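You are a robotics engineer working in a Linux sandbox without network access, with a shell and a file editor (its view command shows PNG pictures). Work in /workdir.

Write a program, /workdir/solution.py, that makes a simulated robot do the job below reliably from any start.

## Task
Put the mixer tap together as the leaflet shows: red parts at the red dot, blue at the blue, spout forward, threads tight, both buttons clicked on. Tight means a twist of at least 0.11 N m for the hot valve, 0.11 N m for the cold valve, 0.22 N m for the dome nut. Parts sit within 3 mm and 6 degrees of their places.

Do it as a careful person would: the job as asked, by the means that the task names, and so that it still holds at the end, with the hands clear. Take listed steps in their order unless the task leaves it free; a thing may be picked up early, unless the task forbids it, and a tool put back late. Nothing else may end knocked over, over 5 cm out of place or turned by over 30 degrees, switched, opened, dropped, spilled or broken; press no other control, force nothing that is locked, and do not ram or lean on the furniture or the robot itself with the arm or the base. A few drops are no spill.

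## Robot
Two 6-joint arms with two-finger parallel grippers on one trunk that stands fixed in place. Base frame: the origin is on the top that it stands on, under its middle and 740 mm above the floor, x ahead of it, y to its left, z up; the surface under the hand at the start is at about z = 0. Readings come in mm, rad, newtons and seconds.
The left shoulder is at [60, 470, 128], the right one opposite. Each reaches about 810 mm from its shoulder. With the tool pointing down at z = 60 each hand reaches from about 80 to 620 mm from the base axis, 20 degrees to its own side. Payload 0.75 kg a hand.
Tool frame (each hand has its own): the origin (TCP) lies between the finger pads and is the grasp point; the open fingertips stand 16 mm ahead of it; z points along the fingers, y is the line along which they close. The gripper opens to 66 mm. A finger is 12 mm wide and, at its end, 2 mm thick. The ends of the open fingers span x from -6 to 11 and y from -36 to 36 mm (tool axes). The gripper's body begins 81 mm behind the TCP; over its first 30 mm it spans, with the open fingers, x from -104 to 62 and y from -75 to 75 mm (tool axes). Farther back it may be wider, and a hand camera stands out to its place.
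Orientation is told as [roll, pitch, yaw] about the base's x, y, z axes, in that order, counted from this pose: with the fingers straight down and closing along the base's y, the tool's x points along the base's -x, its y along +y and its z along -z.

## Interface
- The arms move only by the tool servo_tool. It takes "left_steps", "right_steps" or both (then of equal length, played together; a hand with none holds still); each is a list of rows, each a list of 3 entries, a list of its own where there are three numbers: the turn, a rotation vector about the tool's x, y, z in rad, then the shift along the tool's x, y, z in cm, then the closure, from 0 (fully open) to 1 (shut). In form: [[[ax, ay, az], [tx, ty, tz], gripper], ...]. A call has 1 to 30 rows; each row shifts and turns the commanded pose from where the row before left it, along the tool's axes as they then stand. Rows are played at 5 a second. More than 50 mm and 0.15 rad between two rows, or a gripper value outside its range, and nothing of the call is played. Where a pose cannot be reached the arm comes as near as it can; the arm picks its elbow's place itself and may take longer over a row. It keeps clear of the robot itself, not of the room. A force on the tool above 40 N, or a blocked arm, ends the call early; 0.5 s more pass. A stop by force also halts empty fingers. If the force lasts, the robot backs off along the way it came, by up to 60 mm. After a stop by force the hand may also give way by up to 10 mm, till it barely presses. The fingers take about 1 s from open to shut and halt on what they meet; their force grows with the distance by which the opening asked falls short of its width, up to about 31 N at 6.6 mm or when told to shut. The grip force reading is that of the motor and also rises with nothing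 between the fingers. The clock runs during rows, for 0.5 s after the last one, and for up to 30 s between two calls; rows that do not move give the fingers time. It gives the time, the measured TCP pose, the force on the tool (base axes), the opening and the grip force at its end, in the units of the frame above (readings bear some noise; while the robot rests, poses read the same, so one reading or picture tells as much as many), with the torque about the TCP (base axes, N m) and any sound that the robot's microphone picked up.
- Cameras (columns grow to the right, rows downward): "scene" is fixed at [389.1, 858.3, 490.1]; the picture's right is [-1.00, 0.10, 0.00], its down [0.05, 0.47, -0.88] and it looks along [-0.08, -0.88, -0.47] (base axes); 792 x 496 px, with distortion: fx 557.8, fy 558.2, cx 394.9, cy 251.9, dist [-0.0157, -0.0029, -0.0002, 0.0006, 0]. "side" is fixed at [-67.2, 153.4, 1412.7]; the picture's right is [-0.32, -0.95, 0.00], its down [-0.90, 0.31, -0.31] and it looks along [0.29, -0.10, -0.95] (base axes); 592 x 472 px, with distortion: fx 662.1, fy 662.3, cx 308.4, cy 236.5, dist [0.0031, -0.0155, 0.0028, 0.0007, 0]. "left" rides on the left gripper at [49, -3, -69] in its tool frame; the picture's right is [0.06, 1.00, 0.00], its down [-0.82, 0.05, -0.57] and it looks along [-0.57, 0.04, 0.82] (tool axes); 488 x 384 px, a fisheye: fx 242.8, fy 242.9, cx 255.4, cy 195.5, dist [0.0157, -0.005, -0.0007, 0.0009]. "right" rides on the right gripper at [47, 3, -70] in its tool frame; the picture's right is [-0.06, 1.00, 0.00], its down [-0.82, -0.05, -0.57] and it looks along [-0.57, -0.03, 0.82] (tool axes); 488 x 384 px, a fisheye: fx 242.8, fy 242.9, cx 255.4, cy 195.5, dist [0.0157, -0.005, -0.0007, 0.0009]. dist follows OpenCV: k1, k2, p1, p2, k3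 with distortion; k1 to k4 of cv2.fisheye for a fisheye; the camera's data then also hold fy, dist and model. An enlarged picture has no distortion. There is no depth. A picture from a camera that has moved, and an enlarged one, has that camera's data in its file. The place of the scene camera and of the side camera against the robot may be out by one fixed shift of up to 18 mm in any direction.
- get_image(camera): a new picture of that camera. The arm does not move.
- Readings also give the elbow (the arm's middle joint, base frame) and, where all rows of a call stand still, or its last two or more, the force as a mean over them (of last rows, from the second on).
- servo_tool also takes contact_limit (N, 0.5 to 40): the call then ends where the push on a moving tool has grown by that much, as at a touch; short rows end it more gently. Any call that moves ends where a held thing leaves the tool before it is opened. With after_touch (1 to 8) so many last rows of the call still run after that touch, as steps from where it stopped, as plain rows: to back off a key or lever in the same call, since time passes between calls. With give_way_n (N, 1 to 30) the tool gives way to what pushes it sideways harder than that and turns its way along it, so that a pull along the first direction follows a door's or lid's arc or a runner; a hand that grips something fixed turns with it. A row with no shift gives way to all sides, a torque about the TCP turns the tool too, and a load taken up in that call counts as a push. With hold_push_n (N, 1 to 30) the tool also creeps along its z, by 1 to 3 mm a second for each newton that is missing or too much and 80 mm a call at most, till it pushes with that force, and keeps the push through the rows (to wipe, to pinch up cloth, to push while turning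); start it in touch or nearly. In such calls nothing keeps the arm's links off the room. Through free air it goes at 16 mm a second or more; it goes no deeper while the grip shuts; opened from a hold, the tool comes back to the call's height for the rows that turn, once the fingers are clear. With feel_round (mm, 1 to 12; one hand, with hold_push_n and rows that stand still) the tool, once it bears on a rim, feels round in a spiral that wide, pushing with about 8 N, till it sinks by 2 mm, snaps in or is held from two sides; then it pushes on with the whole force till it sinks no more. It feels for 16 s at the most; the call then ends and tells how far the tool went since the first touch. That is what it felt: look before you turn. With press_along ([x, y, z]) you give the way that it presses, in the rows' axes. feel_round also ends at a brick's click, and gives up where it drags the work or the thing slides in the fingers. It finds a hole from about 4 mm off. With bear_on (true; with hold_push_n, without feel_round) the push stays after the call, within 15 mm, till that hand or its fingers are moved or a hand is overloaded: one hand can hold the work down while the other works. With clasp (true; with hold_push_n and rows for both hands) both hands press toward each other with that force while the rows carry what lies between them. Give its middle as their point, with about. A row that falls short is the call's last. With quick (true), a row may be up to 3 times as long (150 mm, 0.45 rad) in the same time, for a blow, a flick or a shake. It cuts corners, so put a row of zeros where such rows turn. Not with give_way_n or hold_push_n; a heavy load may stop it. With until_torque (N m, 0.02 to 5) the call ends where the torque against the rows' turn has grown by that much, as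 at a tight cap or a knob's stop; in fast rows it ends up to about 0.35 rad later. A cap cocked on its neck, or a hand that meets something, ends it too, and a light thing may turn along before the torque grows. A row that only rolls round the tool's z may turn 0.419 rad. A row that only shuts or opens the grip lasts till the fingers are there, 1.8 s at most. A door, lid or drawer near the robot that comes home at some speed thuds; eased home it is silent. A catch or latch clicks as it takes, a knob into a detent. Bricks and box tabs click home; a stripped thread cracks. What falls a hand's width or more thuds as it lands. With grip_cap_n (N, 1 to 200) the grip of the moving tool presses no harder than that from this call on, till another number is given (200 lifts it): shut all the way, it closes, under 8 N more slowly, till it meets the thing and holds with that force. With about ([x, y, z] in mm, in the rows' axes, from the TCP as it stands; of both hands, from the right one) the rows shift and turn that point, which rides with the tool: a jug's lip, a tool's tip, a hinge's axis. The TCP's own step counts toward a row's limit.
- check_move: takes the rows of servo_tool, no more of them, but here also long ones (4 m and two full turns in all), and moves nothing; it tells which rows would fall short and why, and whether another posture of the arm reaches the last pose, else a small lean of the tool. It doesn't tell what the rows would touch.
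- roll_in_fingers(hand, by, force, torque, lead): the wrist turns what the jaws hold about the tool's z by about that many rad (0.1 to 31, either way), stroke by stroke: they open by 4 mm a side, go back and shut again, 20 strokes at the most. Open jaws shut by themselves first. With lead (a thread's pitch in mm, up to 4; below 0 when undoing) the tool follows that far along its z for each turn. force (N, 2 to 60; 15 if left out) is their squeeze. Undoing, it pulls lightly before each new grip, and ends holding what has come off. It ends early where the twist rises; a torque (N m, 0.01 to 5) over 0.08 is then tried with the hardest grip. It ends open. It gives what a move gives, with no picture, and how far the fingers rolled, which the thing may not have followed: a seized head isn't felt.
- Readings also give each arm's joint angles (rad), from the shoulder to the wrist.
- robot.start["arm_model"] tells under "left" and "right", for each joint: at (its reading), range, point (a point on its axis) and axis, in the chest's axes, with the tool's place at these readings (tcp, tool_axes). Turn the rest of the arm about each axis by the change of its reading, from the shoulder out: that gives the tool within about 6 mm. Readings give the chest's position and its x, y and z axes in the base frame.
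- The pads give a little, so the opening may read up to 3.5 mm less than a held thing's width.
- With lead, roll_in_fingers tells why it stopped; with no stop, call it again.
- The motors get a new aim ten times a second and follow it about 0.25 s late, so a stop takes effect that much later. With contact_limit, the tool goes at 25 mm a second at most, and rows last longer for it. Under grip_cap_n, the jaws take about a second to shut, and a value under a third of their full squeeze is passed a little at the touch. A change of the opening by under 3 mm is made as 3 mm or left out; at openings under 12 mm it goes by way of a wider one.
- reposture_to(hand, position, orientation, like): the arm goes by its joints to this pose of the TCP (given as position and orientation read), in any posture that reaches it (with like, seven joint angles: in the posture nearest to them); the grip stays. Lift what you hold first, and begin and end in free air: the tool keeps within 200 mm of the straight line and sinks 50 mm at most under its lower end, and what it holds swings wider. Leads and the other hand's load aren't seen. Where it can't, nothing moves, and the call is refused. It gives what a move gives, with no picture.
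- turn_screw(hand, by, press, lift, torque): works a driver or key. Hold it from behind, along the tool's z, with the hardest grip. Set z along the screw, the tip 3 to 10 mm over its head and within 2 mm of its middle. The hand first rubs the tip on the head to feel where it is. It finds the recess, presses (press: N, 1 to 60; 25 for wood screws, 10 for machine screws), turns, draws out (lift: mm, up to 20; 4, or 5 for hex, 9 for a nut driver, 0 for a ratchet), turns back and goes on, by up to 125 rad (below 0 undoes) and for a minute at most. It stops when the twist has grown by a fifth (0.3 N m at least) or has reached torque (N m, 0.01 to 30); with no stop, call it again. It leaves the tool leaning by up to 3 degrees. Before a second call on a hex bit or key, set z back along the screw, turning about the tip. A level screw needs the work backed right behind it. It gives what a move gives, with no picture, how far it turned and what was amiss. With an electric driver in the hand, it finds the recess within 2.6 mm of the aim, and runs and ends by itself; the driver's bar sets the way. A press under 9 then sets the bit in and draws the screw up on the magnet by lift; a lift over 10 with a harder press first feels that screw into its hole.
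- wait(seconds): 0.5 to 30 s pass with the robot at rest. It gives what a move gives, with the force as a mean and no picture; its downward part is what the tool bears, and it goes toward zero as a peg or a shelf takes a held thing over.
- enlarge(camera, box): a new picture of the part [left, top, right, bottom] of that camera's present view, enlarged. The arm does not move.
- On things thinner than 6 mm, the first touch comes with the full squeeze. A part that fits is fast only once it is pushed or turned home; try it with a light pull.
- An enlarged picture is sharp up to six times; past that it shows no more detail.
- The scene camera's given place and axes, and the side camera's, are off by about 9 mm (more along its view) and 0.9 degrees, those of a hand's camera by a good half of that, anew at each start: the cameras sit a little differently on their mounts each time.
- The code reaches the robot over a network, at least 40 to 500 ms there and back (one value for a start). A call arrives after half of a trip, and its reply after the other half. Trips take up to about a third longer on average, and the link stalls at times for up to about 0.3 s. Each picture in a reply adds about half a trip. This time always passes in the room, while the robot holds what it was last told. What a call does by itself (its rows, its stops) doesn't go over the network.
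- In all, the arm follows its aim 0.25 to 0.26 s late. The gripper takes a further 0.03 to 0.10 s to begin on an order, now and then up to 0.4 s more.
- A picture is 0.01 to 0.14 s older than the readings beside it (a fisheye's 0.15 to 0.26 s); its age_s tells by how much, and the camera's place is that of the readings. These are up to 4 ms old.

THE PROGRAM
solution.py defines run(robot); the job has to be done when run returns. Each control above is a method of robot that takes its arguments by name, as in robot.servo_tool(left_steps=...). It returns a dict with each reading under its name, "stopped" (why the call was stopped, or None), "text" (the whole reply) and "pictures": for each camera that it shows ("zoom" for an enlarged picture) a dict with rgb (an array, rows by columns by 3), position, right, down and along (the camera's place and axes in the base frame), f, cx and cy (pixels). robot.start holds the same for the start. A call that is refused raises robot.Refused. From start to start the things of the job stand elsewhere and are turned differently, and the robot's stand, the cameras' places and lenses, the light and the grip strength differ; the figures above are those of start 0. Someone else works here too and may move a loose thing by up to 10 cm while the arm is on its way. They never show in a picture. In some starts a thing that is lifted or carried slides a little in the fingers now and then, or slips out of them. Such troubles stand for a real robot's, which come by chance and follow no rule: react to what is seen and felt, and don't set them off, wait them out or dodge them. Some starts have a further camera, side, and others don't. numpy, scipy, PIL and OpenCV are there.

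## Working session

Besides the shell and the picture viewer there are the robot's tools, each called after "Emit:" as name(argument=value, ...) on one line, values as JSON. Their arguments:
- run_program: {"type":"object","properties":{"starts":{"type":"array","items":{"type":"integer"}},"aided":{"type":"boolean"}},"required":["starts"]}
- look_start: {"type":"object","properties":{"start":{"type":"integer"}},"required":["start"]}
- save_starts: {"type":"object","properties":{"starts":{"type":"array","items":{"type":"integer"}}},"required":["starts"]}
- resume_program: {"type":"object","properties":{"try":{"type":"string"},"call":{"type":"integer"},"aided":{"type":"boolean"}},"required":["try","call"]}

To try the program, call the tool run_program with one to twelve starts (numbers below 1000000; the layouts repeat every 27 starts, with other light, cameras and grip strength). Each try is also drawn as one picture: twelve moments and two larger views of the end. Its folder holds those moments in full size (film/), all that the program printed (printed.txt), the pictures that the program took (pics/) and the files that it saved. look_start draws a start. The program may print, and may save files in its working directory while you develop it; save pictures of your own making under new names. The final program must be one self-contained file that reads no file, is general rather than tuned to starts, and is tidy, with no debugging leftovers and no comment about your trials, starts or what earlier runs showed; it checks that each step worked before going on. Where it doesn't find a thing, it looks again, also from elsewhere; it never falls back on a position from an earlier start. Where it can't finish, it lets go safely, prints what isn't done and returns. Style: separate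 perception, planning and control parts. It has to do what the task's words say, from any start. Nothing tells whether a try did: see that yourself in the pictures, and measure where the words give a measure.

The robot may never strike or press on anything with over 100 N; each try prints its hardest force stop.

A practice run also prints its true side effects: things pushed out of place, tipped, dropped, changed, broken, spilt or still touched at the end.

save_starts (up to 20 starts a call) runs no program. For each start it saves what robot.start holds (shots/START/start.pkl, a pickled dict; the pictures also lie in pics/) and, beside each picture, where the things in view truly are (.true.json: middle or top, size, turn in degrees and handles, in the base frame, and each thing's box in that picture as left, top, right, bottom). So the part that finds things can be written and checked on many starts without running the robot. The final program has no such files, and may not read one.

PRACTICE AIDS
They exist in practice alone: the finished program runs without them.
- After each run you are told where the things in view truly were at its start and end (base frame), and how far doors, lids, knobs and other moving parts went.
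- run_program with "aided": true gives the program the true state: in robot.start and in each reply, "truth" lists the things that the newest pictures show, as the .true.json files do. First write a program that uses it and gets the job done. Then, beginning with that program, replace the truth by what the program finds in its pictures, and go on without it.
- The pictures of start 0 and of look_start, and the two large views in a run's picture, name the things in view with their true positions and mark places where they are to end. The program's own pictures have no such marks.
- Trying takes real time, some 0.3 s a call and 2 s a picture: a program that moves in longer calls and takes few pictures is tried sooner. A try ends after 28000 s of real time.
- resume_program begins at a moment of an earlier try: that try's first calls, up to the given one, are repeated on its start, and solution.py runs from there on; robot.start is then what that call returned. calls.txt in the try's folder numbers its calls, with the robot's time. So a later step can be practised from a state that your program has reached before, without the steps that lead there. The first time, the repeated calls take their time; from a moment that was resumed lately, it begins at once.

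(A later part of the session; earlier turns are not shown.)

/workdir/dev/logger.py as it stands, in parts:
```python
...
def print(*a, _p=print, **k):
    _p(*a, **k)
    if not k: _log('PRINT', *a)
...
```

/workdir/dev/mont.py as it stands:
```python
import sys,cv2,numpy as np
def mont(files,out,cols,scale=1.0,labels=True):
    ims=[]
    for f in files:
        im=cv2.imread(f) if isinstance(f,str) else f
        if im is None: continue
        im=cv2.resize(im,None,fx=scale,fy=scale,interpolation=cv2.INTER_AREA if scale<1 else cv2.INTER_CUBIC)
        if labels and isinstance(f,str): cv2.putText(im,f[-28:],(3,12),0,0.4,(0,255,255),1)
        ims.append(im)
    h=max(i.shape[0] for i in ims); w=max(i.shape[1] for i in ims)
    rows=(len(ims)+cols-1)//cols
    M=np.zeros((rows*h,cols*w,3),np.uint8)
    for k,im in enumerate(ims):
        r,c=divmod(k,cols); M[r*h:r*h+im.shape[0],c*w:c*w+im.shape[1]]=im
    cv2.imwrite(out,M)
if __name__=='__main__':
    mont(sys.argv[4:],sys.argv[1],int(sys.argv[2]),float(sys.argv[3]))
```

Emit:
run_program(starts=[326,327,328,331,334,336,339,340,341,343,345,346])

```text
start 326: the program ran to its end; ended at 1123 s after 706 calls; force stops 0; side effects: none; picture: runs/044_start326/film.png
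truly, at the start (base frame, mm): tap body middle [274.0, 25.0, 68.0], turned -137.0 degrees; valve shroud middle [331.0, 452.0, 22.0], turned 38.0 degrees; cross handle middle [226.0, 278.0, 18.0], turned 28.0 degrees; glide ring middle [443.0, 383.0, 19.0], turned -90.0 degrees; valve shroud middle [344.0, -243.0, 22.0], turned -175.0 degrees; cross handle middle [193.0, -171.0, 18.0], turned -19.0 degrees; glide ring middle [427.0, -290.0, 19.0], turned -85.0 degrees; check valve middle [378.0, 262.0, 32.0], turned -60.0 degrees; swivel spout middle [290.0, -346.0, 51.0], turned -85.0 degrees; hot valve middle [330.0, 301.0, 19.0], turned 103.0 degrees; hot button middle [257.0, 434.0, 15.0], turned 32.0 degrees; cold valve middle [285.0, -234.0, 19.0], turned 145.0 degrees; cold button middle [168.0, -337.0, 15.0], turned -46.0 degrees; dome nut middle [435.0, 445.0, 25.0], turned 72.0 degrees; drying board middle [319.0, -263.0, 21.0], turned -85.0 degrees; drying board middle [338.0, 348.0, 10.0], turned -90.0 degrees
truly, at the end (base frame, mm): tap body middle [219.0, 12.0, 68.0], turned -137.0 degrees; valve shroud middle [284.0, 73.0, 96.0], turned -23.0 degrees; cross handle middle [285.0, 74.0, 119.0], turned -47.0 degrees; glide ring middle [219.0, 12.0, 120.0], turned -121.0 degrees; valve shroud middle [152.0, -50.0, 96.0], turned -167.0 degrees; cross handle middle [152.0, -50.0, 119.0], turned 43.0 degrees; glide ring middle [218.0, 12.0, 77.0], turned -33.0 degrees; check valve middle [218.0, 13.0, 124.0], turned -88.0 degrees; swivel spout middle [170.0, 64.0, 123.0], turned -137.0 degrees; hot valve middle [284.0, 74.0, 99.0], turned 44.0 degrees; hot button middle [284.0, 74.0, 136.0], turned -28.0 degrees; cold valve middle [153.0, -49.0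, 99.0], turned -20.0 degrees; cold button middle [153.0, -49.0, 136.0], turned 25.0 degrees; dome nut middle [219.0, 12.0, 140.0], turned 5.0 degrees; drying board middle [338.0, 348.0, 10.0], turned -90.0 degrees; drying board middle [319.0, -263.0, 21.0], turned -85.0 degrees
Trying again: the check valve does not go on
Trying again: the spout lies otherwise than was planned for
Trying again: the cold handle is not where it was
Trying again: the hot button does not go on
The tap is put together.

start 327: the program ran to its end; ended at 1494 s after 794 calls; force stops 0; side effects: none; picture: runs/044_start327/film.png
truly, at the start (base frame, mm): tap body middle [368.0, -18.0, 68.0], turned -45.0 degrees; valve shroud middle [416.0, 388.0, 22.0], turned 66.0 degrees; cross handle middle [234.0, 238.0, 18.0], turned 61.0 degrees; glide ring middle [474.0, 323.0, 19.0], turned -92.0 degrees; valve shroud middle [365.0, -386.0, 22.0], turned -106.0 degrees; cross handle middle [237.0, -280.0, 18.0], turned -122.0 degrees; glide ring middle [496.0, -369.0, 19.0], turned -89.0 degrees; check valve middle [478.0, 193.0, 32.0], turned 118.0 degrees; swivel spout middle [383.0, -504.0, 16.0], turned 14.0 degrees; hot valve middle [387.0, 183.0, 19.0], turned 138.0 degrees; hot button middle [299.0, 294.0, 15.0], turned 5.0 degrees; cold valve middle [339.0, -256.0, 19.0], turned 114.0 degrees; cold button middle [162.0, -304.0, 7.0], turned 105.0 degrees; dome nut middle [543.0, 229.0, 21.0], turned -35.0 degrees; drying board middle [368.0, 290.0, 10.0], turned -92.0 degrees; drying board middle [390.0, -336.0, 21.0], turned -89.0 degrees
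truly, at the end (base frame, mm): tap body middle [233.0, -21.0, 68.0], turned -50.0 degrees; valve shroud middle [174.0, 49.0, 96.0], turned -2.0 degrees; cross handle middle [175.0, 49.0, 119.0], turned 40.0 degrees; glide ring middle [233.0, -20.0, 120.0], turned -147.0 degrees; valve shroud middle [290.0, -90.0, 96.0], turned -69.0 degrees; cross handle middle [290.0, -90.0, 119.0], turned -50.0 degrees; glide ring middle [233.0, -21.0, 77.0], turned -38.0 degrees; swivel spout middle [177.0, -65.0, 123.0], turned -52.0 degrees; hot button middle [175.0, 48.0, 136.0], turned -31.0 degrees; cold valve middle [291.0, -89.0, 99.0], turned -59.0 degrees; cold button middle [291.0, -89.0, 136.0], turned 105.0 degrees; dome nut middle [233.0, -21.0, 140.0], turned -131.0 degrees; drying board middle [390.0, -336.0, 21.0], turned -88.0 degrees; drying board middle [368.0, 290.0, 10.0], turned -92.0 degrees; yellow towel middle [284.0, 696.0, 15.0], its own corners [[179.0, 569.0, 1.0], [370.0, 578.0, 2.0], [381.0, 819.0, 1.0], [187.0, 813.0, 1.0]], 33% lying open; drip dish middle [95.0, 665.0, 23.0], turned -90.0 degrees
The tap is put together.

start 328: the program ran to its end; ended at 1348 s after 763 calls; force stops 0; side effects: none; picture: runs/044_start328/film.png
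truly, at the start (base frame, mm): tap body middle [371.0, 7.0, 68.0], turned -175.0 degrees; valve shroud middle [323.0, 373.0, 22.0], turned -135.0 degrees; cross handle middle [232.0, 389.0, 18.0], turned 83.0 degrees; glide ring middle [480.0, 321.0, 19.0], turned -90.0 degrees; valve shroud middle [551.0, -305.0, 19.0], turned 61.0 degrees; cross handle middle [268.0, -290.0, 18.0], turned -105.0 degrees; glide ring middle [490.0, -395.0, 19.0], turned -86.0 degrees; check valve middle [365.0, 440.0, 8.0], turned -4.0 degrees; swivel spout middle [353.0, -448.0, 51.0], turned -86.0 degrees; hot valve middle [391.0, 334.0, 19.0], turned -169.0 degrees; hot button middle [98.0, 269.0, 7.0], turned -157.0 degrees; cold valve middle [422.0, -351.0, 19.0], turned -109.0 degrees; cold button middle [162.0, -372.0, 7.0], turned -179.0 degrees; dome nut middle [551.0, 256.0, 21.0], turned -129.0 degrees; drying board middle [375.0, 285.0, 10.0], turned -90.0 degrees; drying board middle [383.0, -366.0, 21.0], turned -86.0 degrees
truly, at the end (base frame, mm): tap body middle [225.0, 23.0, 68.0], turned -169.0 degrees; valve shroud middle [313.0, 41.0, 96.0], turned -167.0 degrees; cross handle middle [313.0, 41.0, 119.0], turned 102.0 degrees; glide ring middle [225.0, 22.0, 120.0], turned -156.0 degrees; valve shroud middle [137.0, 4.0, 96.0], turned 132.0 degrees; cross handle middle [137.0, 6.0, 119.0], turned -79.0 degrees; glide ring middle [224.0, 23.0, 77.0], turned -99.0 degrees; check valve middle [225.0, 23.0, 124.0], turned 24.0 degrees; swivel spout middle [213.0, 93.0, 123.0], turned -171.0 degrees; hot button middle [313.0, 40.0, 136.0], turned -135.0 degrees; cold valve middle [137.0, 5.0, 99.0], turned -50.0 degrees; cold button middle [137.0, 5.0,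 136.0], turned 148.0 degrees; dome nut middle [225.0, 23.0, 140.0], turned 159.0 degrees; drying board middle [383.0, -366.0, 21.0], turned -86.0 degrees; drying board middle [375.0, 285.0, 10.0], turned -90.0 degrees; yellow towel middle [284.0, 696.0, 15.0], its own corners [[179.0, 569.0, 1.0], [370.0, 578.0, 2.0], [381.0, 819.0, 1.0], [187.0, 813.0, 1.0]], 33% lying open
Trying again: the hot valve does not go on
Trying again: the lower glide ring does not go on
Trying again: the lower glide ring does not go on
Trying again: the spout lies otherwise than was planned for
The tap is put together.

start 331: the program ran to its end; ended at 1002 s after 628 calls; force stops 0; side effects: none; picture: runs/044_start331/film.png
truly, at the start (base frame, mm): tap body middle [430.0, 64.0, 68.0], turned -95.0 degrees; valve shroud middle [427.0, 326.0, 22.0], turned 47.0 degrees; cross handle middle [247.0, 496.0, 18.0], turned 70.0 degrees; glide ring middle [458.0, 412.0, 19.0], turned -90.0 degrees; valve shroud middle [394.0, -266.0, 22.0], turned 94.0 degrees; cross handle middle [78.0, -178.0, 10.0], turned 157.0 degrees; glide ring middle [488.0, -295.0, 19.0], turned -91.0 degrees; check valve middle [350.0, 350.0, 32.0], turned 112.0 degrees; swivel spout middle [382.0, -358.0, 38.0], turned 84.0 degrees; hot valve middle [394.0, 426.0, 19.0], turned -136.0 degrees; hot button middle [259.0, 306.0, 15.0], turned -170.0 degrees; cold valve middle [431.0, -210.0, 19.0], turned 32.0 degrees; cold button middle [300.0, -258.0, 15.0], turned -138.0 degrees; dome nut middle [392.0, 537.0, 17.0], turned 175.0 degrees; drying board middle [353.0, 376.0, 10.0], turned -90.0 degrees; drying board middle [384.0, -256.0, 21.0], turned -91.0 degrees
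truly, at the end (base frame, mm): tap body middle [207.0, 36.0, 68.0], turned -95.0 degrees; valve shroud middle [215.0, 126.0, 96.0], turned 0.0 degrees; cross handle middle [214.0, 126.0, 119.0], turned -5.0 degrees; glide ring middle [208.0, 35.0, 77.0], turned -154.0 degrees; valve shroud middle [200.0, -54.0, 96.0], turned 117.0 degrees; cross handle middle [200.0, -54.0, 119.0], turned 85.0 degrees; glide ring middle [208.0, 36.0, 120.0], turned -31.0 degrees; check valve middle [207.0, 36.0, 124.0], turned 65.0 degrees; swivel spout middle [137.0, 42.0, 123.0], turned -96.0 degrees; hot valve middle [215.0, 126.0, 99.0], turned -6.0 degrees; hot button middle [215.0, 126.0, 136.0], turned 169.0 degrees; cold valve middle [200.0, -54.0, 99.0], turned -17.0 degrees; cold button middle [200.0, -54.0, 136.0], turned -101.0 degrees; dome nut middle [207.0, 36.0, 140.0], turned 84.0 degrees; drying board middle [353.0, 376.0, 10.0], turned -90.0 degrees; drying board middle [384.0, -256.0, 21.0], turned -91.0 degrees
Trying again: the cold shroud is not where it was
The tap is put together.

start 334: the program ran to its end; ended at 1237 s after 646 calls; force stops 0; side effects: none; picture: runs/044_start334/film.png
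truly, at the start (base frame, mm): tap body middle [351.0, -3.0, 68.0], turned 173.0 degrees; valve shroud middle [464.0, 395.0, 22.0], turned 124.0 degrees; cross handle middle [133.0, 167.0, 10.0], turned 46.0 degrees; glide ring middle [486.0, 313.0, 19.0], turned -89.0 degrees; valve shroud middle [532.0, -478.0, 22.0], turned -159.0 degrees; cross handle middle [245.0, -211.0, 10.0], turned -95.0 degrees; glide ring middle [486.0, -423.0, 19.0], turned -86.0 degrees; check valve middle [348.0, 164.0, 32.0], turned -89.0 degrees; swivel spout middle [348.0, -476.0, 51.0], turned -86.0 degrees; hot valve middle [331.0, 371.0, 19.0], turned -125.0 degrees; hot button middle [276.0, 223.0, 15.0], turned 89.0 degrees; cold valve middle [412.0, -381.0, 19.0], turned 109.0 degrees; cold button middle [234.0, -353.0, 15.0], turned -11.0 degrees; dome nut middle [510.0, 198.0, 25.0], turned -89.0 degrees; drying board middle [382.0, 275.0, 10.0], turned -89.0 degrees; drying board middle [379.0, -394.0, 21.0], turned -86.0 degrees
truly, at the end (base frame, mm): tap body middle [233.0, -44.0, 68.0], turned 171.0 degrees; valve shroud middle [144.0, -29.0, 96.0], turned 53.0 degrees; cross handle middle [145.0, -29.0, 119.0], turned 81.0 degrees; glide ring middle [233.0, -44.0, 120.0], turned -156.0 degrees; valve shroud middle [321.0, -58.0, 96.0], turned -97.0 degrees; cross handle middle [321.0, -58.0, 119.0], turned -99.0 degrees; glide ring middle [233.0, -44.0, 77.0], turned -35.0 degrees; check valve middle [233.0, -44.0, 124.0], turned -118.0 degrees; swivel spout middle [246.0, 26.0, 123.0], turned 169.0 degrees; hot valve middle [322.0, -58.0, 99.0], turned 51.0 degrees; hot button middle [322.0, -58.0, 136.0], turned 124.0 degrees; cold valve middle [144.0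, -29.0, 99.0], turned -67.0 degrees; cold button middle [144.0, -29.0, 136.0], turned 40.0 degrees; dome nut middle [233.0, -44.0, 140.0], turned -156.0 degrees; drying board middle [379.0, -394.0, 21.0], turned -86.0 degrees; drying board middle [382.0, 275.0, 10.0], turned -89.0 degrees
Trying again: the cold valve does not go on
The tap is put together.

start 336: the program ran to its end; ended at 1167 s after 729 calls; force stops 0; side effects: none; picture: runs/044_start336/film.png
truly, at the start (base frame, mm): tap body middle [424.0, -34.0, 68.0], turned -112.0 degrees; valve shroud middle [531.0, 248.0, 22.0], turned -9.0 degrees; cross handle middle [202.0, 280.0, 11.0], turned -180.0 degrees; glide ring middle [480.0, 321.0, 19.0], turned -90.0 degrees; valve shroud middle [482.0, -450.0, 22.0], turned -91.0 degrees; cross handle middle [263.0, -254.0, 18.0], turned -19.0 degrees; glide ring middle [483.0, -375.0, 19.0], turned -91.0 degrees; check valve middle [315.0, 140.0, 8.0], turned -9.0 degrees; swivel spout middle [341.0, -417.0, 51.0], turned -91.0 degrees; hot valve middle [533.0, 190.0, 19.0], turned 133.0 degrees; hot button middle [144.0, 218.0, 7.0], turned 16.0 degrees; cold valve middle [460.0, -299.0, 19.0], turned 9.0 degrees; cold button middle [127.0, -312.0, 7.0], turned -59.0 degrees; dome nut middle [328.0, 416.0, 22.0], turned 138.0 degrees; drying board middle [379.0, -338.0, 21.0], turned -91.0 degrees; drying board middle [375.0, 285.0, 10.0], turned -90.0 degrees
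truly, at the end (base frame, mm): tap body middle [334.0, -36.0, 68.0], turned -113.0 degrees; valve shroud middle [369.0, 47.0, 96.0], turned -35.0 degrees; cross handle middle [369.0, 48.0, 119.0], turned 157.0 degrees; glide ring middle [335.0, -36.0, 120.0], turned -116.0 degrees; valve shroud middle [299.0, -119.0, 96.0], turned -42.0 degrees; cross handle middle [299.0, -118.0, 119.0], turned -23.0 degrees; glide ring middle [334.0, -36.0, 77.0], turned -38.0 degrees; check valve middle [334.0, -35.0, 124.0], turned 7.0 degrees; swivel spout middle [269.0, -7.0, 123.0], turned -114.0 degrees; hot valve middle [369.0, 47.0, 99.0], turned 5.0 degrees; hot button middle [369.0, 47.0, 136.0], turned 71.0 degrees; cold valve middle [299.0, -119.0, 99.0], turned -37.0 degrees; cold button middle [299.0, -119.0, 136.0], turned -57.0 degrees; dome nut middle [334.0, -36.0, 140.0], turned 8.0 degrees; drying board middle [379.0, -338.0, 21.0], turned -91.0 degrees; drying board middle [376.0, 285.0, 10.0], turned -90.0 degrees
Trying again: the fingers do not get round it
Trying again: the cold button does not go on
Trying again: the cold button does not go on
The tap is put together.

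start 339: the program ran to its end; ended at 1157 s after 629 calls; force stops 0; side effects: none; picture: runs/044_start339/film.png
truly, at the start (base frame, mm): tap body middle [299.0, -29.0, 68.0], turned 35.0 degrees; valve shroud middle [375.0, 271.0, 22.0], turned -170.0 degrees; cross handle middle [156.0, 181.0, 10.0], turned 163.0 degrees; glide ring middle [480.0, 321.0, 19.0], turned -90.0 degrees; valve shroud middle [432.0, -419.0, 22.0], turned 116.0 degrees; cross handle middle [299.0, -260.0, 18.0], turned -84.0 degrees; glide ring middle [487.0, -338.0, 19.0], turned -84.0 degrees; check valve middle [448.0, 151.0, 24.0], turned -157.0 degrees; swivel spout middle [327.0, -459.0, 33.0], turned 144.0 degrees; hot valve middle [395.0, 384.0, 19.0], turned 38.0 degrees; hot button middle [206.0, 341.0, 10.0], turned -166.0 degrees; cold valve middle [515.0, -469.0, 11.0], turned -10.0 degrees; cold button middle [158.0, -233.0, 7.0], turned 56.0 degrees; dome nut middle [401.0, 177.0, 25.0], turned -88.0 degrees; drying board middle [379.0, -312.0, 21.0], turned -84.0 degrees; drying board middle [375.0, 285.0, 10.0], turned -90.0 degrees
truly, at the end (base frame, mm): tap body middle [236.0, 11.0, 68.0], turned 37.0 degrees; valve shroud middle [308.0, 65.0, 96.0], turned 169.0 degrees; cross handle middle [308.0, 65.0, 119.0], turned 126.0 degrees; glide ring middle [237.0, 11.0, 77.0], turned -138.0 degrees; valve shroud middle [165.0, -43.0, 96.0], turned -134.0 degrees; cross handle middle [164.0, -44.0, 119.0], turned -53.0 degrees; glide ring middle [236.0, 12.0, 120.0], turned -30.0 degrees; check valve middle [237.0, 11.0, 124.0], turned 177.0 degrees; swivel spout middle [279.0, -45.0, 123.0], turned 37.0 degrees; hot valve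 middle [164.0, -43.0, 99.0], turned 23.0 degrees; hot button middle [164.0, -43.0, 136.0], turned 25.0 degrees; cold valve middle [308.0, 65.0, 99.0], turned -67.0 degrees; cold button middle [308.0, 65.0, 136.0], turned 96.0 degrees; dome nut middle [236.0, 11.0, 140.0], turned -126.0 degrees; drying board middle [379.0, -312.0, 21.0], turned -84.0 degrees; drying board middle [375.0, 285.0, 10.0], turned -90.0 degrees
The tap is put together.

start 340: the program ran to its end; ended at 1611 s after 861 calls; force stops 0; side effects: none; picture: runs/044_start340/film.png
truly, at the start (base frame, mm): tap body middle [316.0, -2.0, 68.0], turned 165.0 degrees; valve shroud middle [346.0, 212.0, 22.0], turned 25.0 degrees; cross handle middle [108.0, 222.0, 10.0], turned -4.0 degrees; glide ring middle [434.0, 348.0, 19.0], turned -89.0 degrees; valve shroud middle [454.0, -429.0, 18.0], turned -68.0 degrees; cross handle middle [165.0, -358.0, 18.0], turned -167.0 degrees; glide ring middle [410.0, -329.0, 19.0], turned -91.0 degrees; check valve middle [324.0, 370.0, 32.0], turned -62.0 degrees; swivel spout middle [283.0, -391.0, 36.0], turned 16.0 degrees; hot valve middle [370.0, 399.0, 19.0], turned 120.0 degrees; hot button middle [253.0, 356.0, 15.0], turned 173.0 degrees; cold valve middle [298.0, -194.0, 19.0], turned -86.0 degrees; cold button middle [182.0, -281.0, 15.0], turned -101.0 degrees; dome nut middle [500.0, 335.0, 23.0], turned 32.0 degrees; drying board middle [306.0, -291.0, 21.0], turned -91.0 degrees; drying board middle [330.0, 310.0, 10.0], turned -89.0 degrees
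truly, at the end (base frame, mm): tap body middle [236.0, -20.0, 68.0], turned 164.0 degrees; valve shroud middle [150.0, 6.0, 96.0], turned 20.0 degrees; cross handle middle [322.0, -44.0, 119.0], turned 74.0 degrees; glide ring middle [236.0, -20.0, 120.0], turned -155.0 degrees; valve shroud middle [322.0, -45.0, 96.0], turned 44.0 degrees; cross handle middle [150.0, 6.0, 119.0], turned 165.0 degrees; glide ring middle [235.0, -19.0, 77.0], turned -44.0 degrees; check valve middle [236.0, -20.0, 124.0], turned -110.0 degrees; swivel spout middle [257.0, 48.0, 123.0], turned 163.0 degrees; hot valve middle [323.0, -45.0, 99.0], turned 17.0 degrees; hot button middle [323.0, -45.0, 136.0], turned 98.0 degrees; cold valve middle [150.0, 6.0, 99.0], turned -71.0 degrees; cold button middle [150.0, 6.0, 136.0], turned -105.0 degrees; dome nut middle [236.0, -20.0, 140.0], turned -42.0 degrees; drying board middle [330.0, 310.0, 10.0], turned -89.0 degrees; drying board middle [307.0, -290.0, 21.0], turned -91.0 degrees
Trying again: the hot valve does not go on
Trying again: the cold valve does not go on
Trying again: the spout is not where it was
Trying again: the hot handle does not go on
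Trying again: the fingers did not close on it
Trying again: the cold handle is not where it was
Trying again: the fingers did not close on it
Trying again: the cold handle is not where it was
Trying again: the cold handle is not where it was
The tap is put together.

start 341: the program ran to its end; ended at 1204 s after 710 calls; force stops 0; side effects: none; picture: runs/044_start341/film.png
truly, at the start (base frame, mm): tap body middle [339.0, -8.0, 68.0], turned 6.0 degrees; valve shroud middle [411.0, 328.0, 22.0], turned -73.0 degrees; cross handle middle [286.0, 153.0, 14.0], turned -73.0 degrees; glide ring middle [480.0, 321.0, 19.0], turned -90.0 degrees; valve shroud middle [541.0, -397.0, 18.0], turned 71.0 degrees; cross handle middle [147.0, -223.0, 10.0], turned 20.0 degrees; glide ring middle [465.0, -442.0, 19.0], turned -98.0 degrees; check valve middle [568.0, 214.0, 8.0], turned -68.0 degrees; swivel spout middle [319.0, -465.0, 51.0], turned -98.0 degrees; hot valve middle [514.0, 383.0, 19.0], turned 78.0 degrees; hot button middle [46.0, 249.0, 7.0], turned -105.0 degrees; cold valve middle [320.0, -405.0, 19.0], turned -43.0 degrees; cold button middle [233.0, -311.0, 15.0], turned -115.0 degrees; dome nut middle [316.0, 398.0, 25.0], turned 26.0 degrees; drying board middle [375.0, 285.0, 10.0], turned -90.0 degrees; drying board middle [366.0, -391.0, 21.0], turned -98.0 degrees
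truly, at the end (base frame, mm): tap body middle [234.0, 22.0, 68.0], turned 5.0 degrees; valve shroud middle [145.0, 15.0, 96.0], turned -143.0 degrees; cross handle middle [323.0, 29.0, 119.0], turned -86.0 degrees; glide ring middle [234.0, 23.0, 120.0], turned -153.0 degrees; valve shroud middle [323.0, 29.0, 96.0], turned 126.0 degrees; cross handle middle [144.0, 14.0, 119.0], turned 5.0 degrees; glide ring middle [234.0, 22.0, 77.0], turned -123.0 degrees; check valve middle [234.0, 21.0, 124.0], turned -146.0 degrees; swivel spout middle [240.0, -49.0, 123.0], turned 5.0 degrees; hot valve middle [144.0, 14.0, 99.0], turned 4.0 degrees; hot button middle [144.0, 14.0, 136.0], turned -95.0 degrees; cold valve middle [323.0, 30.0, 99.0], turned -37.0 degrees; cold button middle [323.0, 30.0, 136.0], turned -67.0 degrees; dome nut middle [234.0, 22.0, 140.0], turned -29.0 degrees; drying board middle [366.0, -391.0, 21.0], turned -98.0 degrees; drying board middle [375.0, 285.0, 10.0], turned -90.0 degrees
Trying again: the lower glide ring does not go on
Trying again: the spout lies otherwise than was planned for
The tap is put together.

start 343: the program ran to its end; ended at 1104 s after 666 calls; force stops 0; side effects: none; picture: runs/044_start343/film.png
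truly, at the start (base frame, mm): tap body middle [331.0, 43.0, 68.0], turned -165.0 degrees; valve shroud middle [395.0, 362.0, 22.0], turned -15.0 degrees; cross handle middle [121.0, 351.0, 10.0], turned -9.0 degrees; glide ring middle [489.0, 398.0, 19.0], turned -93.0 degrees; valve shroud middle [411.0, -172.0, 22.0], turned -158.0 degrees; cross handle middle [220.0, -180.0, 18.0], turned 36.0 degrees; glide ring middle [467.0, -240.0, 19.0], turned -74.0 degrees; check valve middle [368.0, 469.0, 32.0], turned 23.0 degrees; swivel spout middle [343.0, -320.0, 51.0], turned -74.0 degrees; hot valve middle [515.0, 265.0, 19.0], turned -105.0 degrees; hot button middle [307.0, 344.0, 15.0], turned 61.0 degrees; cold valve middle [481.0, -180.0, 19.0], turned 77.0 degrees; cold button middle [265.0, -289.0, 15.0], turned -166.0 degrees; dome nut middle [495.0, 493.0, 22.0], turned 18.0 degrees; drying board middle [356.0, -233.0, 21.0], turned -74.0 degrees; drying board middle [383.0, 367.0, 10.0], turned -93.0 degrees
truly, at the end (base frame, mm): tap body middle [235.0, 30.0, 68.0], turned -164.0 degrees; valve shroud middle [322.0, 55.0, 96.0], turned -45.0 degrees; cross handle middle [149.0, 6.0, 119.0], turned -165.0 degrees; glide ring middle [235.0, 30.0, 77.0], turned -164.0 degrees; valve shroud middle [149.0, 7.0, 96.0], turned -132.0 degrees; cross handle middle [322.0, 55.0, 119.0], turned 106.0 degrees; glide ring middle [235.0, 29.0, 120.0], turned -39.0 degrees; check valve middle [235.0, 30.0, 124.0], turned -51.0 degrees; swivel spout middle [216.0, 99.0, 123.0], turned -165.0 degrees; hot valve middle [322.0, 55.0, 99.0], turned 31.0 degrees; hot button middle [322.0, 55.0, 136.0], turned 29.0 degrees; cold button middle [149.0, 6.0, 136.0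], turned -138.0 degrees; dome nut middle [235.0, 30.0, 140.0], turned -81.0 degrees; drying board middle [383.0, 367.0, 10.0], turned -93.0 degrees; drying board middle [356.0, -233.0, 21.0], turned -74.0 degrees; yellow towel middle [284.0, 796.0, 15.0], its own corners [[179.0, 669.0, 1.0], [370.0, 678.0, 2.0], [381.0, 919.0, 1.0], [187.0, 913.0, 1.0]], 33% lying open
Trying again: the hot valve does not go on
Trying again: the spout lies otherwise than was planned for
Trying again: the spout is not in its seat
The tap is put together.

start 345: the program ran to its end; ended at 1227 s after 723 calls; force stops 0; side effects: none; picture: runs/044_start345/film.png
truly, at the start (base frame, mm): tap body middle [338.0, 56.0, 68.0], turned 22.0 degrees; valve shroud middle [380.0, 465.0, 19.0], turned 62.0 degrees; cross handle middle [189.0, 280.0, 18.0], turned 52.0 degrees; glide ring middle [433.0, 365.0, 19.0], turned -97.0 degrees; valve shroud middle [472.0, -224.0, 22.0], turned 42.0 degrees; cross handle middle [232.0, -228.0, 18.0], turned 37.0 degrees; glide ring middle [457.0, -316.0, 19.0], turned -85.0 degrees; check valve middle [274.0, 415.0, 32.0], turned -177.0 degrees; swivel spout middle [320.0, -371.0, 51.0], turned -85.0 degrees; hot valve middle [581.0, 428.0, 11.0], turned 91.0 degrees; hot button middle [177.0, 354.0, 15.0], turned 37.0 degrees; cold valve middle [348.0, -260.0, 19.0], turned 123.0 degrees; cold button middle [73.0, -133.0, 7.0], turned -89.0 degrees; dome nut middle [304.0, 482.0, 22.0], turned 52.0 degrees; drying board middle [324.0, 343.0, 10.0], turned -97.0 degrees; leaflet middle [615.0, 70.0, 133.0], turned -90.0 degrees
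truly, at the end (base frame, mm): tap body middle [233.0, -1.0, 68.0], turned 23.0 degrees; valve shroud middle [315.0, 34.0, 96.0], turned -43.0 degrees; cross handle middle [316.0, 34.0, 119.0], turned 114.0 degrees; glide ring middle [233.0, -1.0, 120.0], turned -145.0 degrees; valve shroud middle [150.0, -37.0, 96.0], turned 83.0 degrees; cross handle middle [150.0, -36.0, 119.0], turned 114.0 degrees; glide ring middle [233.0, -1.0, 77.0], turned -36.0 degrees; check valve middle [234.0, -2.0, 124.0], turned 132.0 degrees; swivel spout middle [261.0, -67.0, 123.0], turned 22.0 degrees; hot valve middle [150.0, -37.0, 99.0], turned -36.0 degrees; hot button middle [150.0, -37.0, 136.0], turned -42.0 degrees; cold valve middle [316.0, 34.0, 99.0], turned -22.0 degrees; cold button middle [316.0, 34.0, 136.0], turned -37.0 degrees; dome nut middle [233.0, -1.0, 140.0], turned -48.0 degrees; drying board middle [324.0, 343.0, 10.0], turned -97.0 degrees; drying board middle [350.0, -288.0, 21.0], turned -85.0 degrees
Trying again: the hot valve does not go on
Trying again: the hot valve has to be taken otherwise
The tap is put together.

start 346: the program ran to its end; ended at 1392 s after 663 calls; force stops 0; side effects: none; picture: runs/044_start346/film.png
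truly, at the start (base frame, mm): tap body middle [341.0, -45.0, 68.0], turned 120.0 degrees; valve shroud middle [320.0, 186.0, 19.0], turned -5.0 degrees; cross handle middle [257.0, 392.0, 18.0], turned 6.0 degrees; glide ring middle [457.0, 370.0, 19.0], turned -83.0 degrees; valve shroud middle [440.0, -247.0, 22.0], turned 87.0 degrees; cross handle middle [105.0, -324.0, 10.0], turned -150.0 degrees; glide ring middle [480.0, -381.0, 19.0], turned -90.0 degrees; check valve middle [549.0, 295.0, 24.0], turned 100.0 degrees; swivel spout middle [339.0, -425.0, 51.0], turned -90.0 degrees; hot valve middle [331.0, 255.0, 19.0], turned 142.0 degrees; hot button middle [243.0, 203.0, 15.0], turned -83.0 degrees; cold valve middle [563.0, -326.0, 11.0], turned 32.0 degrees; cold button middle [182.0, -244.0, 7.0], turned -78.0 degrees; dome nut middle [328.0, 407.0, 25.0], turned 97.0 degrees; drying board middle [357.0, 321.0, 10.0], turned -83.0 degrees; drying board middle [375.0, -345.0, 21.0], turned -90.0 degrees
truly, at the end (base frame, mm): tap body middle [239.0, -14.0, 68.0], turned 118.0 degrees; valve shroud middle [196.0, 65.0, 96.0], turned -56.0 degrees; cross handle middle [197.0, 64.0, 119.0], turned -62.0 degrees; glide ring middle [238.0, -14.0, 77.0], turned -142.0 degrees; valve shroud middle [282.0, -94.0, 96.0], turned 111.0 degrees; cross handle middle [282.0, -93.0, 119.0], turned -151.0 degrees; glide ring middle [238.0, -14.0, 120.0], turned -37.0 degrees; check valve middle [238.0, -14.0, 124.0], turned 59.0 degrees; swivel spout middle [301.0, 20.0, 123.0], turned 118.0 degrees; hot valve middle [281.0, -94.0, 99.0], turned 36.0 degrees; hot button middle [281.0, -94.0, 136.0], turned -39.0 degrees; cold valve middle [196.0, 65.0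, 99.0], turned -16.0 degrees; cold button middle [196.0, 65.0, 136.0], turned -112.0 degrees; dome nut middle [239.0, -14.0, 140.0], turned 40.0 degrees; drying board middle [375.0, -345.0, 21.0], turned -90.0 degrees; drying board middle [357.0, 321.0, 10.0], turned -83.0 degrees
Trying again: the spout lies otherwise than was planned for
The tap is put together.
```

```bash
cd /workdir && cmp solution.py tmp/clean_044.py && cmp solution.py runs/044_start346/solution.py && echo same && ls runs/044_start340 runs/044_start340/film && head -c 1500 runs/044_start340/calls.txt && grep -il "thud\|crack" runs/044_*/calls.txt runs/044_*/printed.txt; ls dev
```

```text
same
runs/044_start340:
calls.txt
film
film.png
pics
printed.txt
solution.py

runs/044_start340/film:
00_0s.png
01_55s.png
02_102s.png
03_180s.png
04_255s.png
05_402s.png
06_557s.png
07_809s.png
08_947s.png
09_1166s.png
10_1362s.png
11_1611s.png
1 0.2 s get_image
2 6.2 s servo_tool
3 9.3 s servo_tool
4 9.6 s get_image
5 13.2 s servo_tool
6 13.5 s get_image
7 17.1 s servo_tool
8 17.4 s get_image
9 22.7 s servo_tool
10 22.9 s get_image
11 28.2 s servo_tool
12 28.5 s get_image
13 35.6 s servo_tool
14 36.8 s servo_tool
15 41.1 s servo_tool
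16 41.4 s get_image
17 45.6 s servo_tool
18 45.9 s get_image
19 49.6 s servo_tool
20 49.9 s get_image
21 55.2 s servo_tool
22 55.5 s get_image
23 60.9 s servo_tool
24 61.1 s get_image
25 68.0 s servo_tool
26 71.6 s servo_tool
27 71.9 s get_image
28 75.4 s servo_tool
29 75.7 s get_image
30 78.6 s servo_tool
31 78.9 s get_image
32 83.6 s servo_tool
33 87.2 s servo_tool
34 87.5 s get_image
35 91.0 s servo_tool
36 91.3 s get_image
37 94.2 s servo_tool
38 94.5 s get_image
39 102.0 s servo_tool
40 102.3 s enlarge
41 103.2 s get_image
42 109.3 s servo_tool
43 109.6 s enlarge
44 111.0 s get_image
45 117.5 s servo_tool
46 117.7 s enlarge
47 124.3 s servo_tool
48 124.6 s enlarge
49 130.3 s servo_tool
50 130.6 s enlarge
51 137.8 s servo_tool
52 138.0 s enlarge
53 143.1 s servo_tool
54 146.7 s servo_tool
55 147.0 s enlarge
56 151.5 s servo_tool
57 151.7 s enlarge
58 155.7 s servo_tool
59 156.0 s enlarge
60 161.1 s servo_tool
61 161.3 s enlarge
62 166.6 s servo_tool
63 166.9 s enlarge
64 172.4 s servo_tool
65 172.7 s enlarge
66 179.8 s servo_tool
67 180.0 s enlarge
68 188.8 s servo_tool
69 190.2 s servo_tool
70 190.4 s get_image
71 190.9 s enlarge
72 193.1 s servo_tool
73 194.1 s servo_tool
74 195.__pycache__
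core.py
ed.py
exp.py
layout.py
lib0.py
logger.py
mont.py
plot.py
reach.py
rec.py
replay.py
tab.py
```

View /workdir/runs/044_start340/film.png

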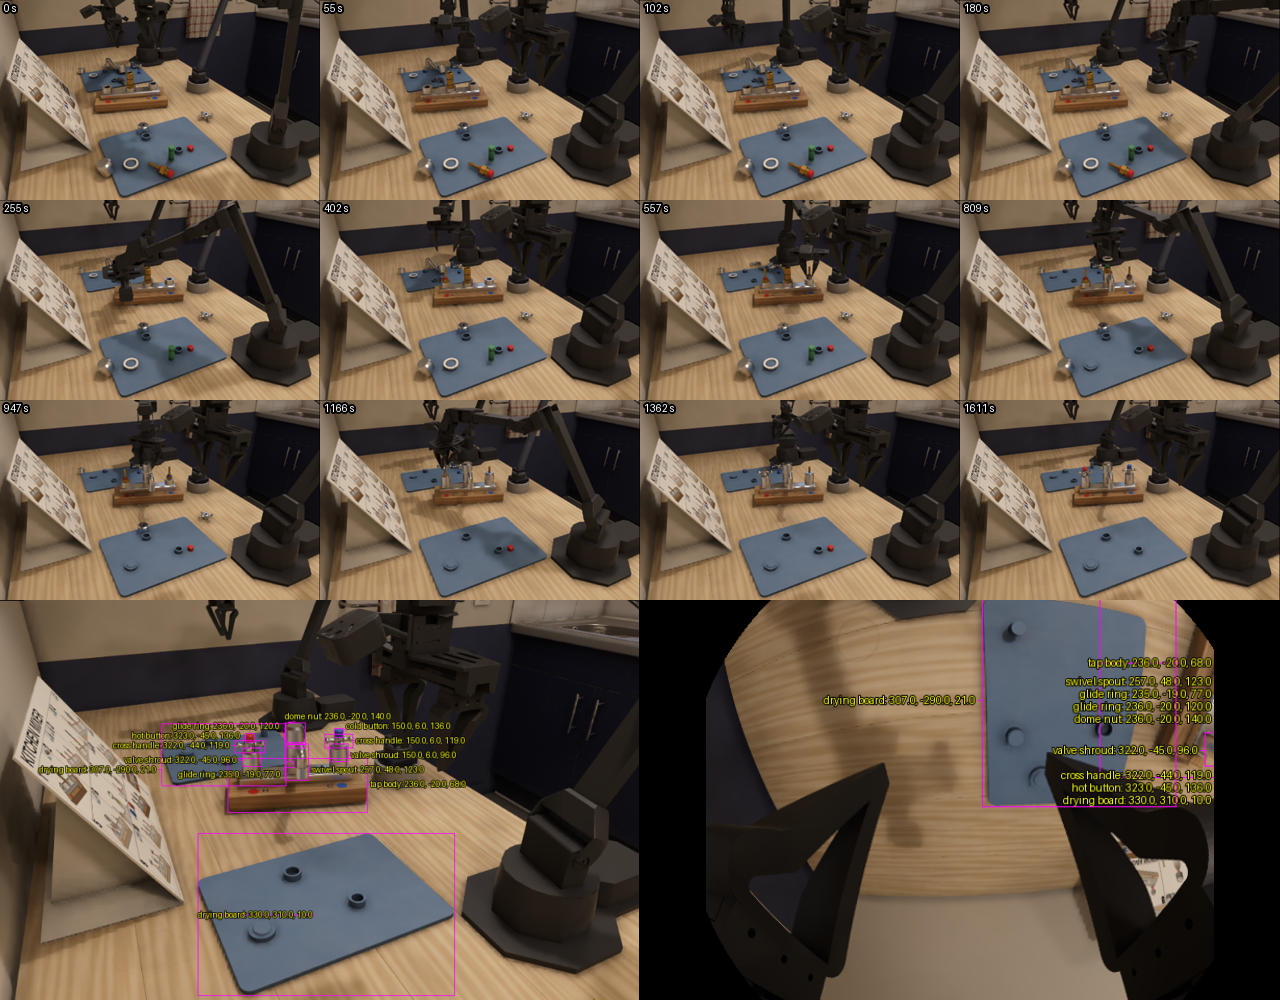

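```bash
cd /workdir && python - <<'E'
import glob, cv2, numpy as np
tiles=[]
for d in sorted(glob.glob('runs/044_start*')):
    f=sorted(glob.glob(d+'/film/*.png'))[-1]
    im=cv2.imread(f); h,w=im.shape[:2]
    im=cv2.resize(im,(528,330),interpolation=cv2.INTER_AREA)
    cv2.putText(im,d[-3:],(5,22),0,0.8,(0,255,255),2); tiles.append(im)
cv2.imwrite('tmp/ends_044.png',np.vstack([np.hstack(tiles[i:i+3]) for i in range(0,12,3)]))
E
ls runs/044_start340/pics | wc -l; ls runs/044_start340/pics | tail -150 | grep -v json | tr '\n' ' '; echo; for s in 326 331 340; do cat runs/044_start$s/printed.txt; done; grep -hv "servo_tool$\|get_image$\|enlarge$" runs/044_*/calls.txt | head -20
```

```text
436
632_zoom.png 636_zoom.png 643_right.png 644_zoom.png 647_zoom.png 655_left.png 656_zoom.png 659_left.png 660_zoom.png 665_zoom.png 672_left.png 673_zoom.png 675_zoom.png 686_left.png 687_zoom.png 690_left.png 691_zoom.png 698_zoom.png 700_zoom.png 704_left.png 705_zoom.png 708_left.png 709_zoom.png 711_zoom.png 720_left.png 721_zoom.png 724_zoom.png 732_zoom.png 737_right.png 740_zoom.png 743_zoom.png 754_zoom.png 759_right.png 761_zoom.png 764_zoom.png 771_left.png 773_left.png 775_left.png 778_left.png 781_right.png 783_right.png 785_right.png 787_right.png 790_zoom.png 793_zoom.png 801_zoom.png 807_zoom.png 811_zoom.png 820_left.png 821_zoom.png 824_left.png 825_zoom.png 832_zoom.png 841_left.png 842_zoom.png 844_zoom.png 853_left.png 854_zoom.png 857_left.png 858_zoom.png 865_zoom.png 876_left.png 877_zoom.png 880_zoom.png 887_right.png 888_zoom.png 891_right.png 892_zoom.png 894_zoom.png 903_right.png 904_zoom.png 907_left.png 908_zoom.png 920_left.png 921_zoom.png 
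Trying again: the check valve does not go on
Trying again: the spout lies otherwise than was planned for
Trying again: the cold handle is not where it was
Trying again: the hot button does not go on
The tap is put together.
Trying again: the cold shroud is not where it was
The tap is put together.
Trying again: the hot valve does not go on
Trying again: the cold valve does not go on
Trying again: the spout is not where it was
Trying again: the hot handle does not go on
Trying again: the fingers did not close on it
Trying again: the cold handle is not where it was
Trying again: the fingers did not close on it
Trying again: the cold handle is not where it was
Trying again: the cold handle is not where it was
The tap is put together.
```

View /workdir/tmp/ends_044.png

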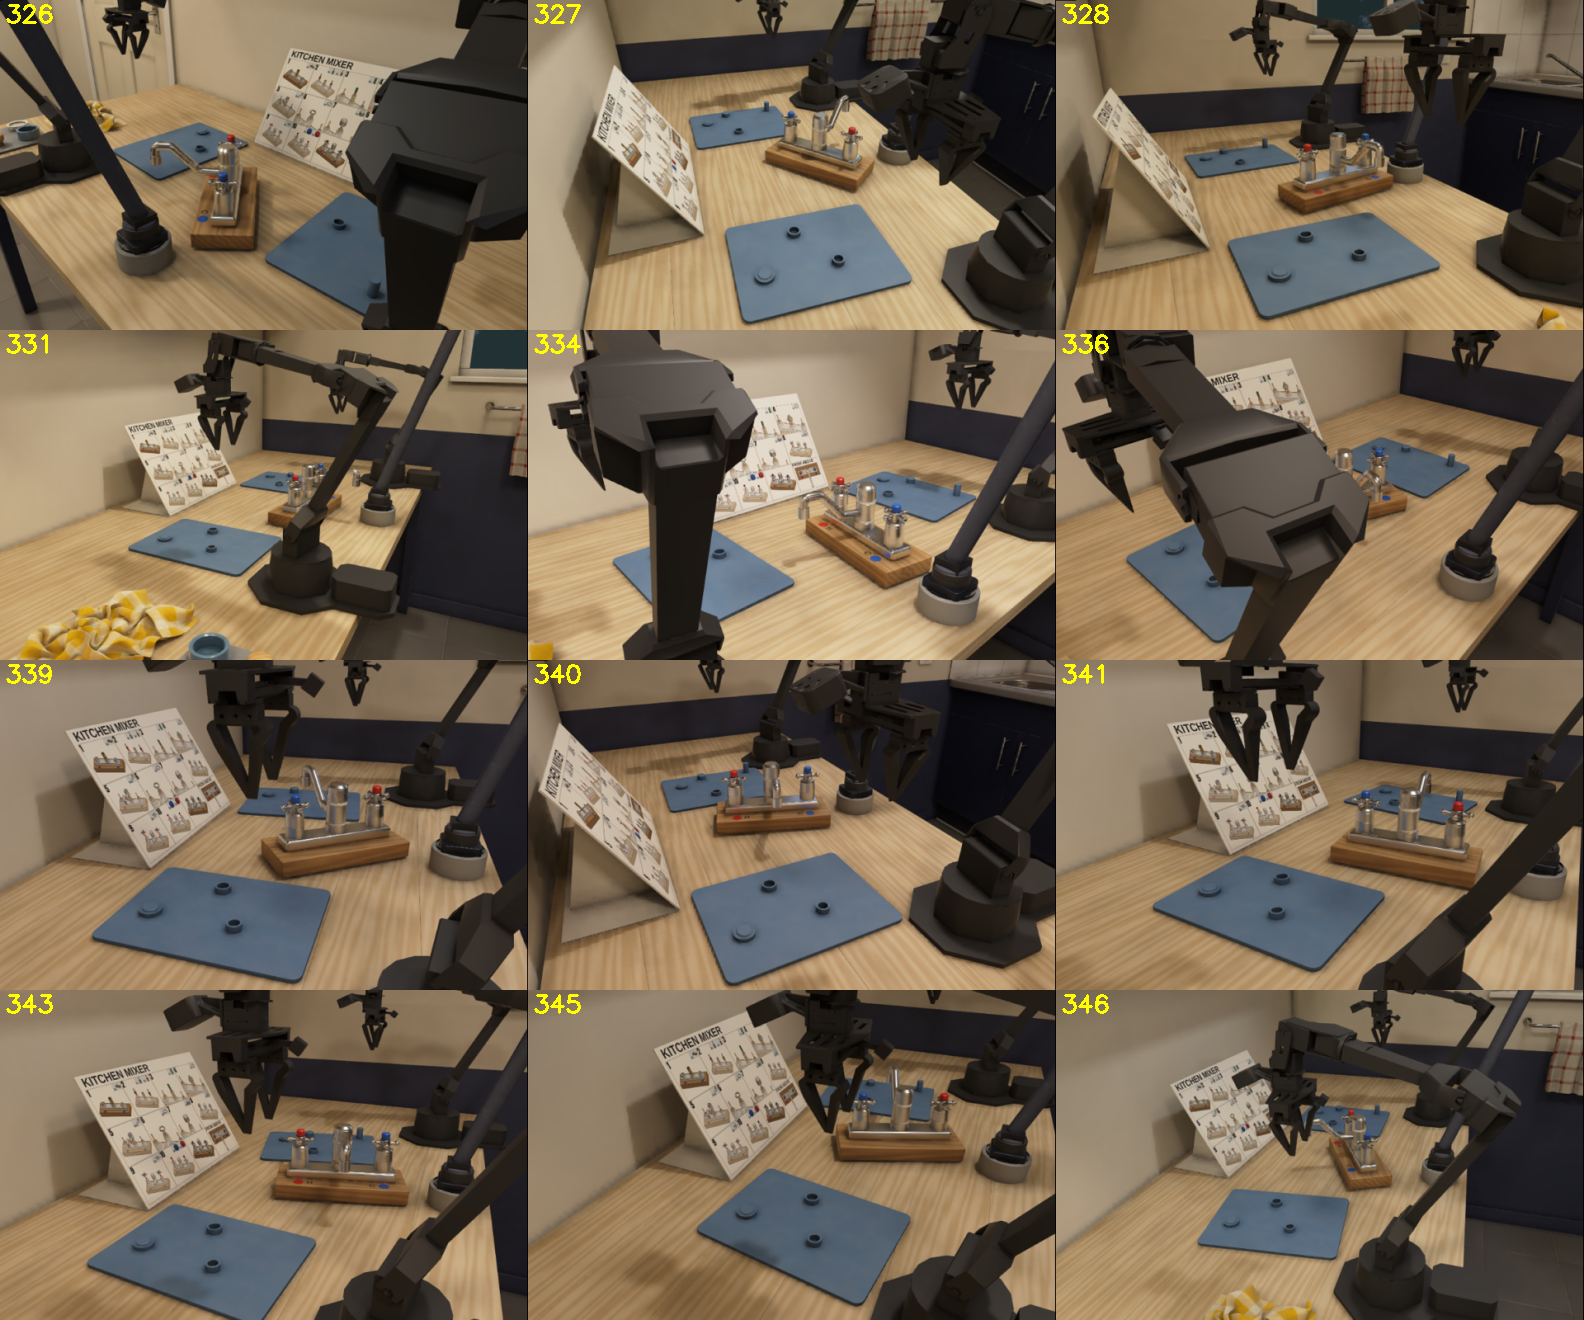

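```bash
cd /workdir/runs/044_start340/pics && python ../../../dev/mont.py /workdir/tmp/m340.png 6 0.5 732_zoom.png 737_right.png 740_zoom.png 743_zoom.png 754_zoom.png 759_right.png 761_zoom.png 764_zoom.png 790_zoom.png 793_zoom.png 801_zoom.png 807_zoom.png 811_zoom.png 820_left.png 821_zoom.png 825_zoom.png 832_zoom.png 842_zoom.png; ls /workdir/tmp/m340.png
```

```text
/workdir/tmp/m340.png
```

View /workdir/tmp/m340.png

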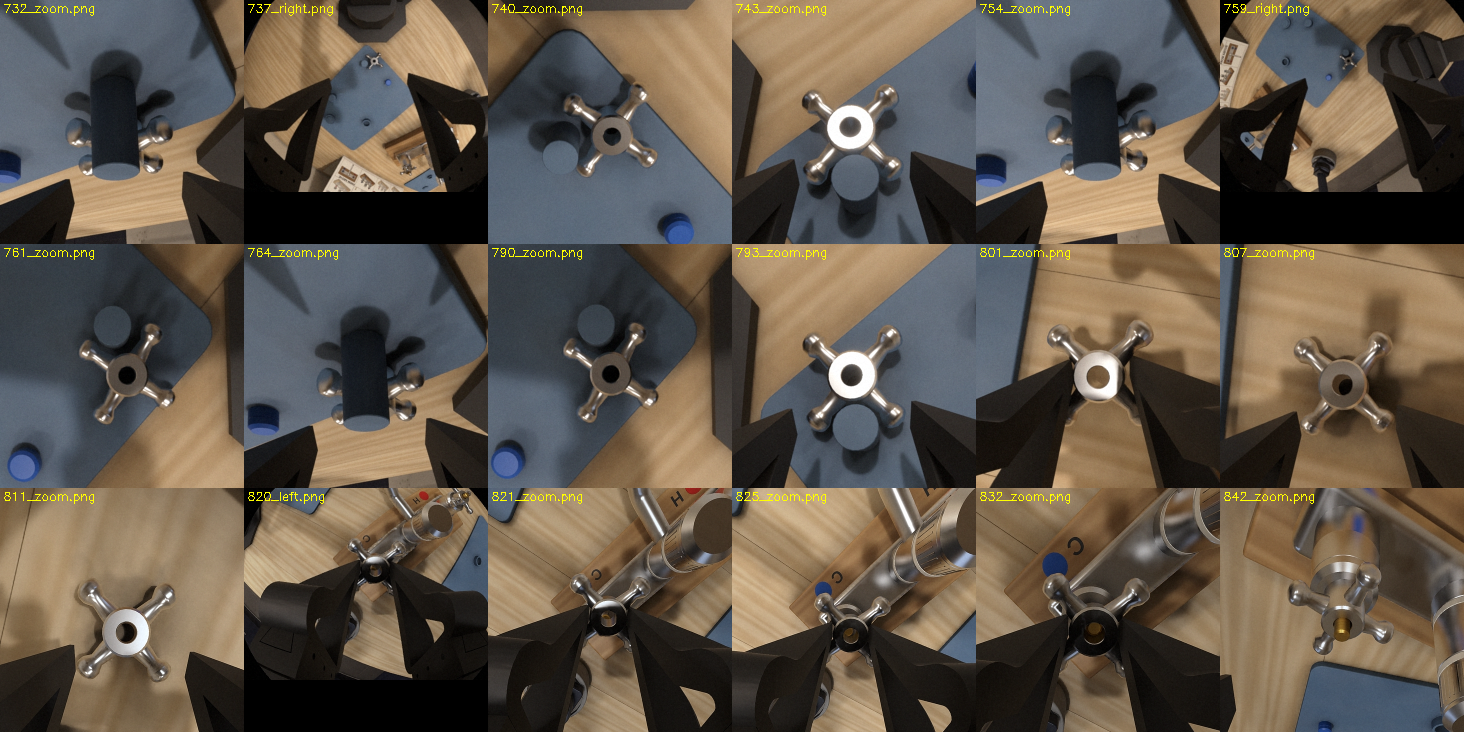

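```bash
cd /workdir && python - <<'E'
import glob, cv2, numpy as np, os
def sheet(start, lo, hi, out):
    fs=sorted(glob.glob(f'runs/044_start{start}/pics/*.png'), key=lambda f:int(os.path.basename(f).split('_')[0]))
    n=len(fs); fs=fs[int(lo*n):int(hi*n)]
    tiles=[]
    for f in fs:
        im=cv2.resize(cv2.imread(f),(160,150),interpolation=cv2.INTER_AREA)
        cv2.putText(im,os.path.basename(f).split('_')[0],(2,14),0,0.5,(0,255,255),1); tiles.append(im)
    while len(tiles)%10: tiles.append(np.zeros_like(tiles[0]))
    im=np.vstack([np.hstack(tiles[i:i+10]) for i in range(0,len(tiles),10)]); cv2.imwrite(out,im); print(out,im.shape)
sheet(326,0.72,0.90,'tmp/s326.png'); sheet(331,0.68,0.86,'tmp/s331.png'); sheet(340,0.38,0.58,'tmp/s340.png')
E
```

```text
tmp/s326.png (600, 1600, 3)
tmp/s331.png (600, 1600, 3)
tmp/s340.png (750, 1600, 3)
```

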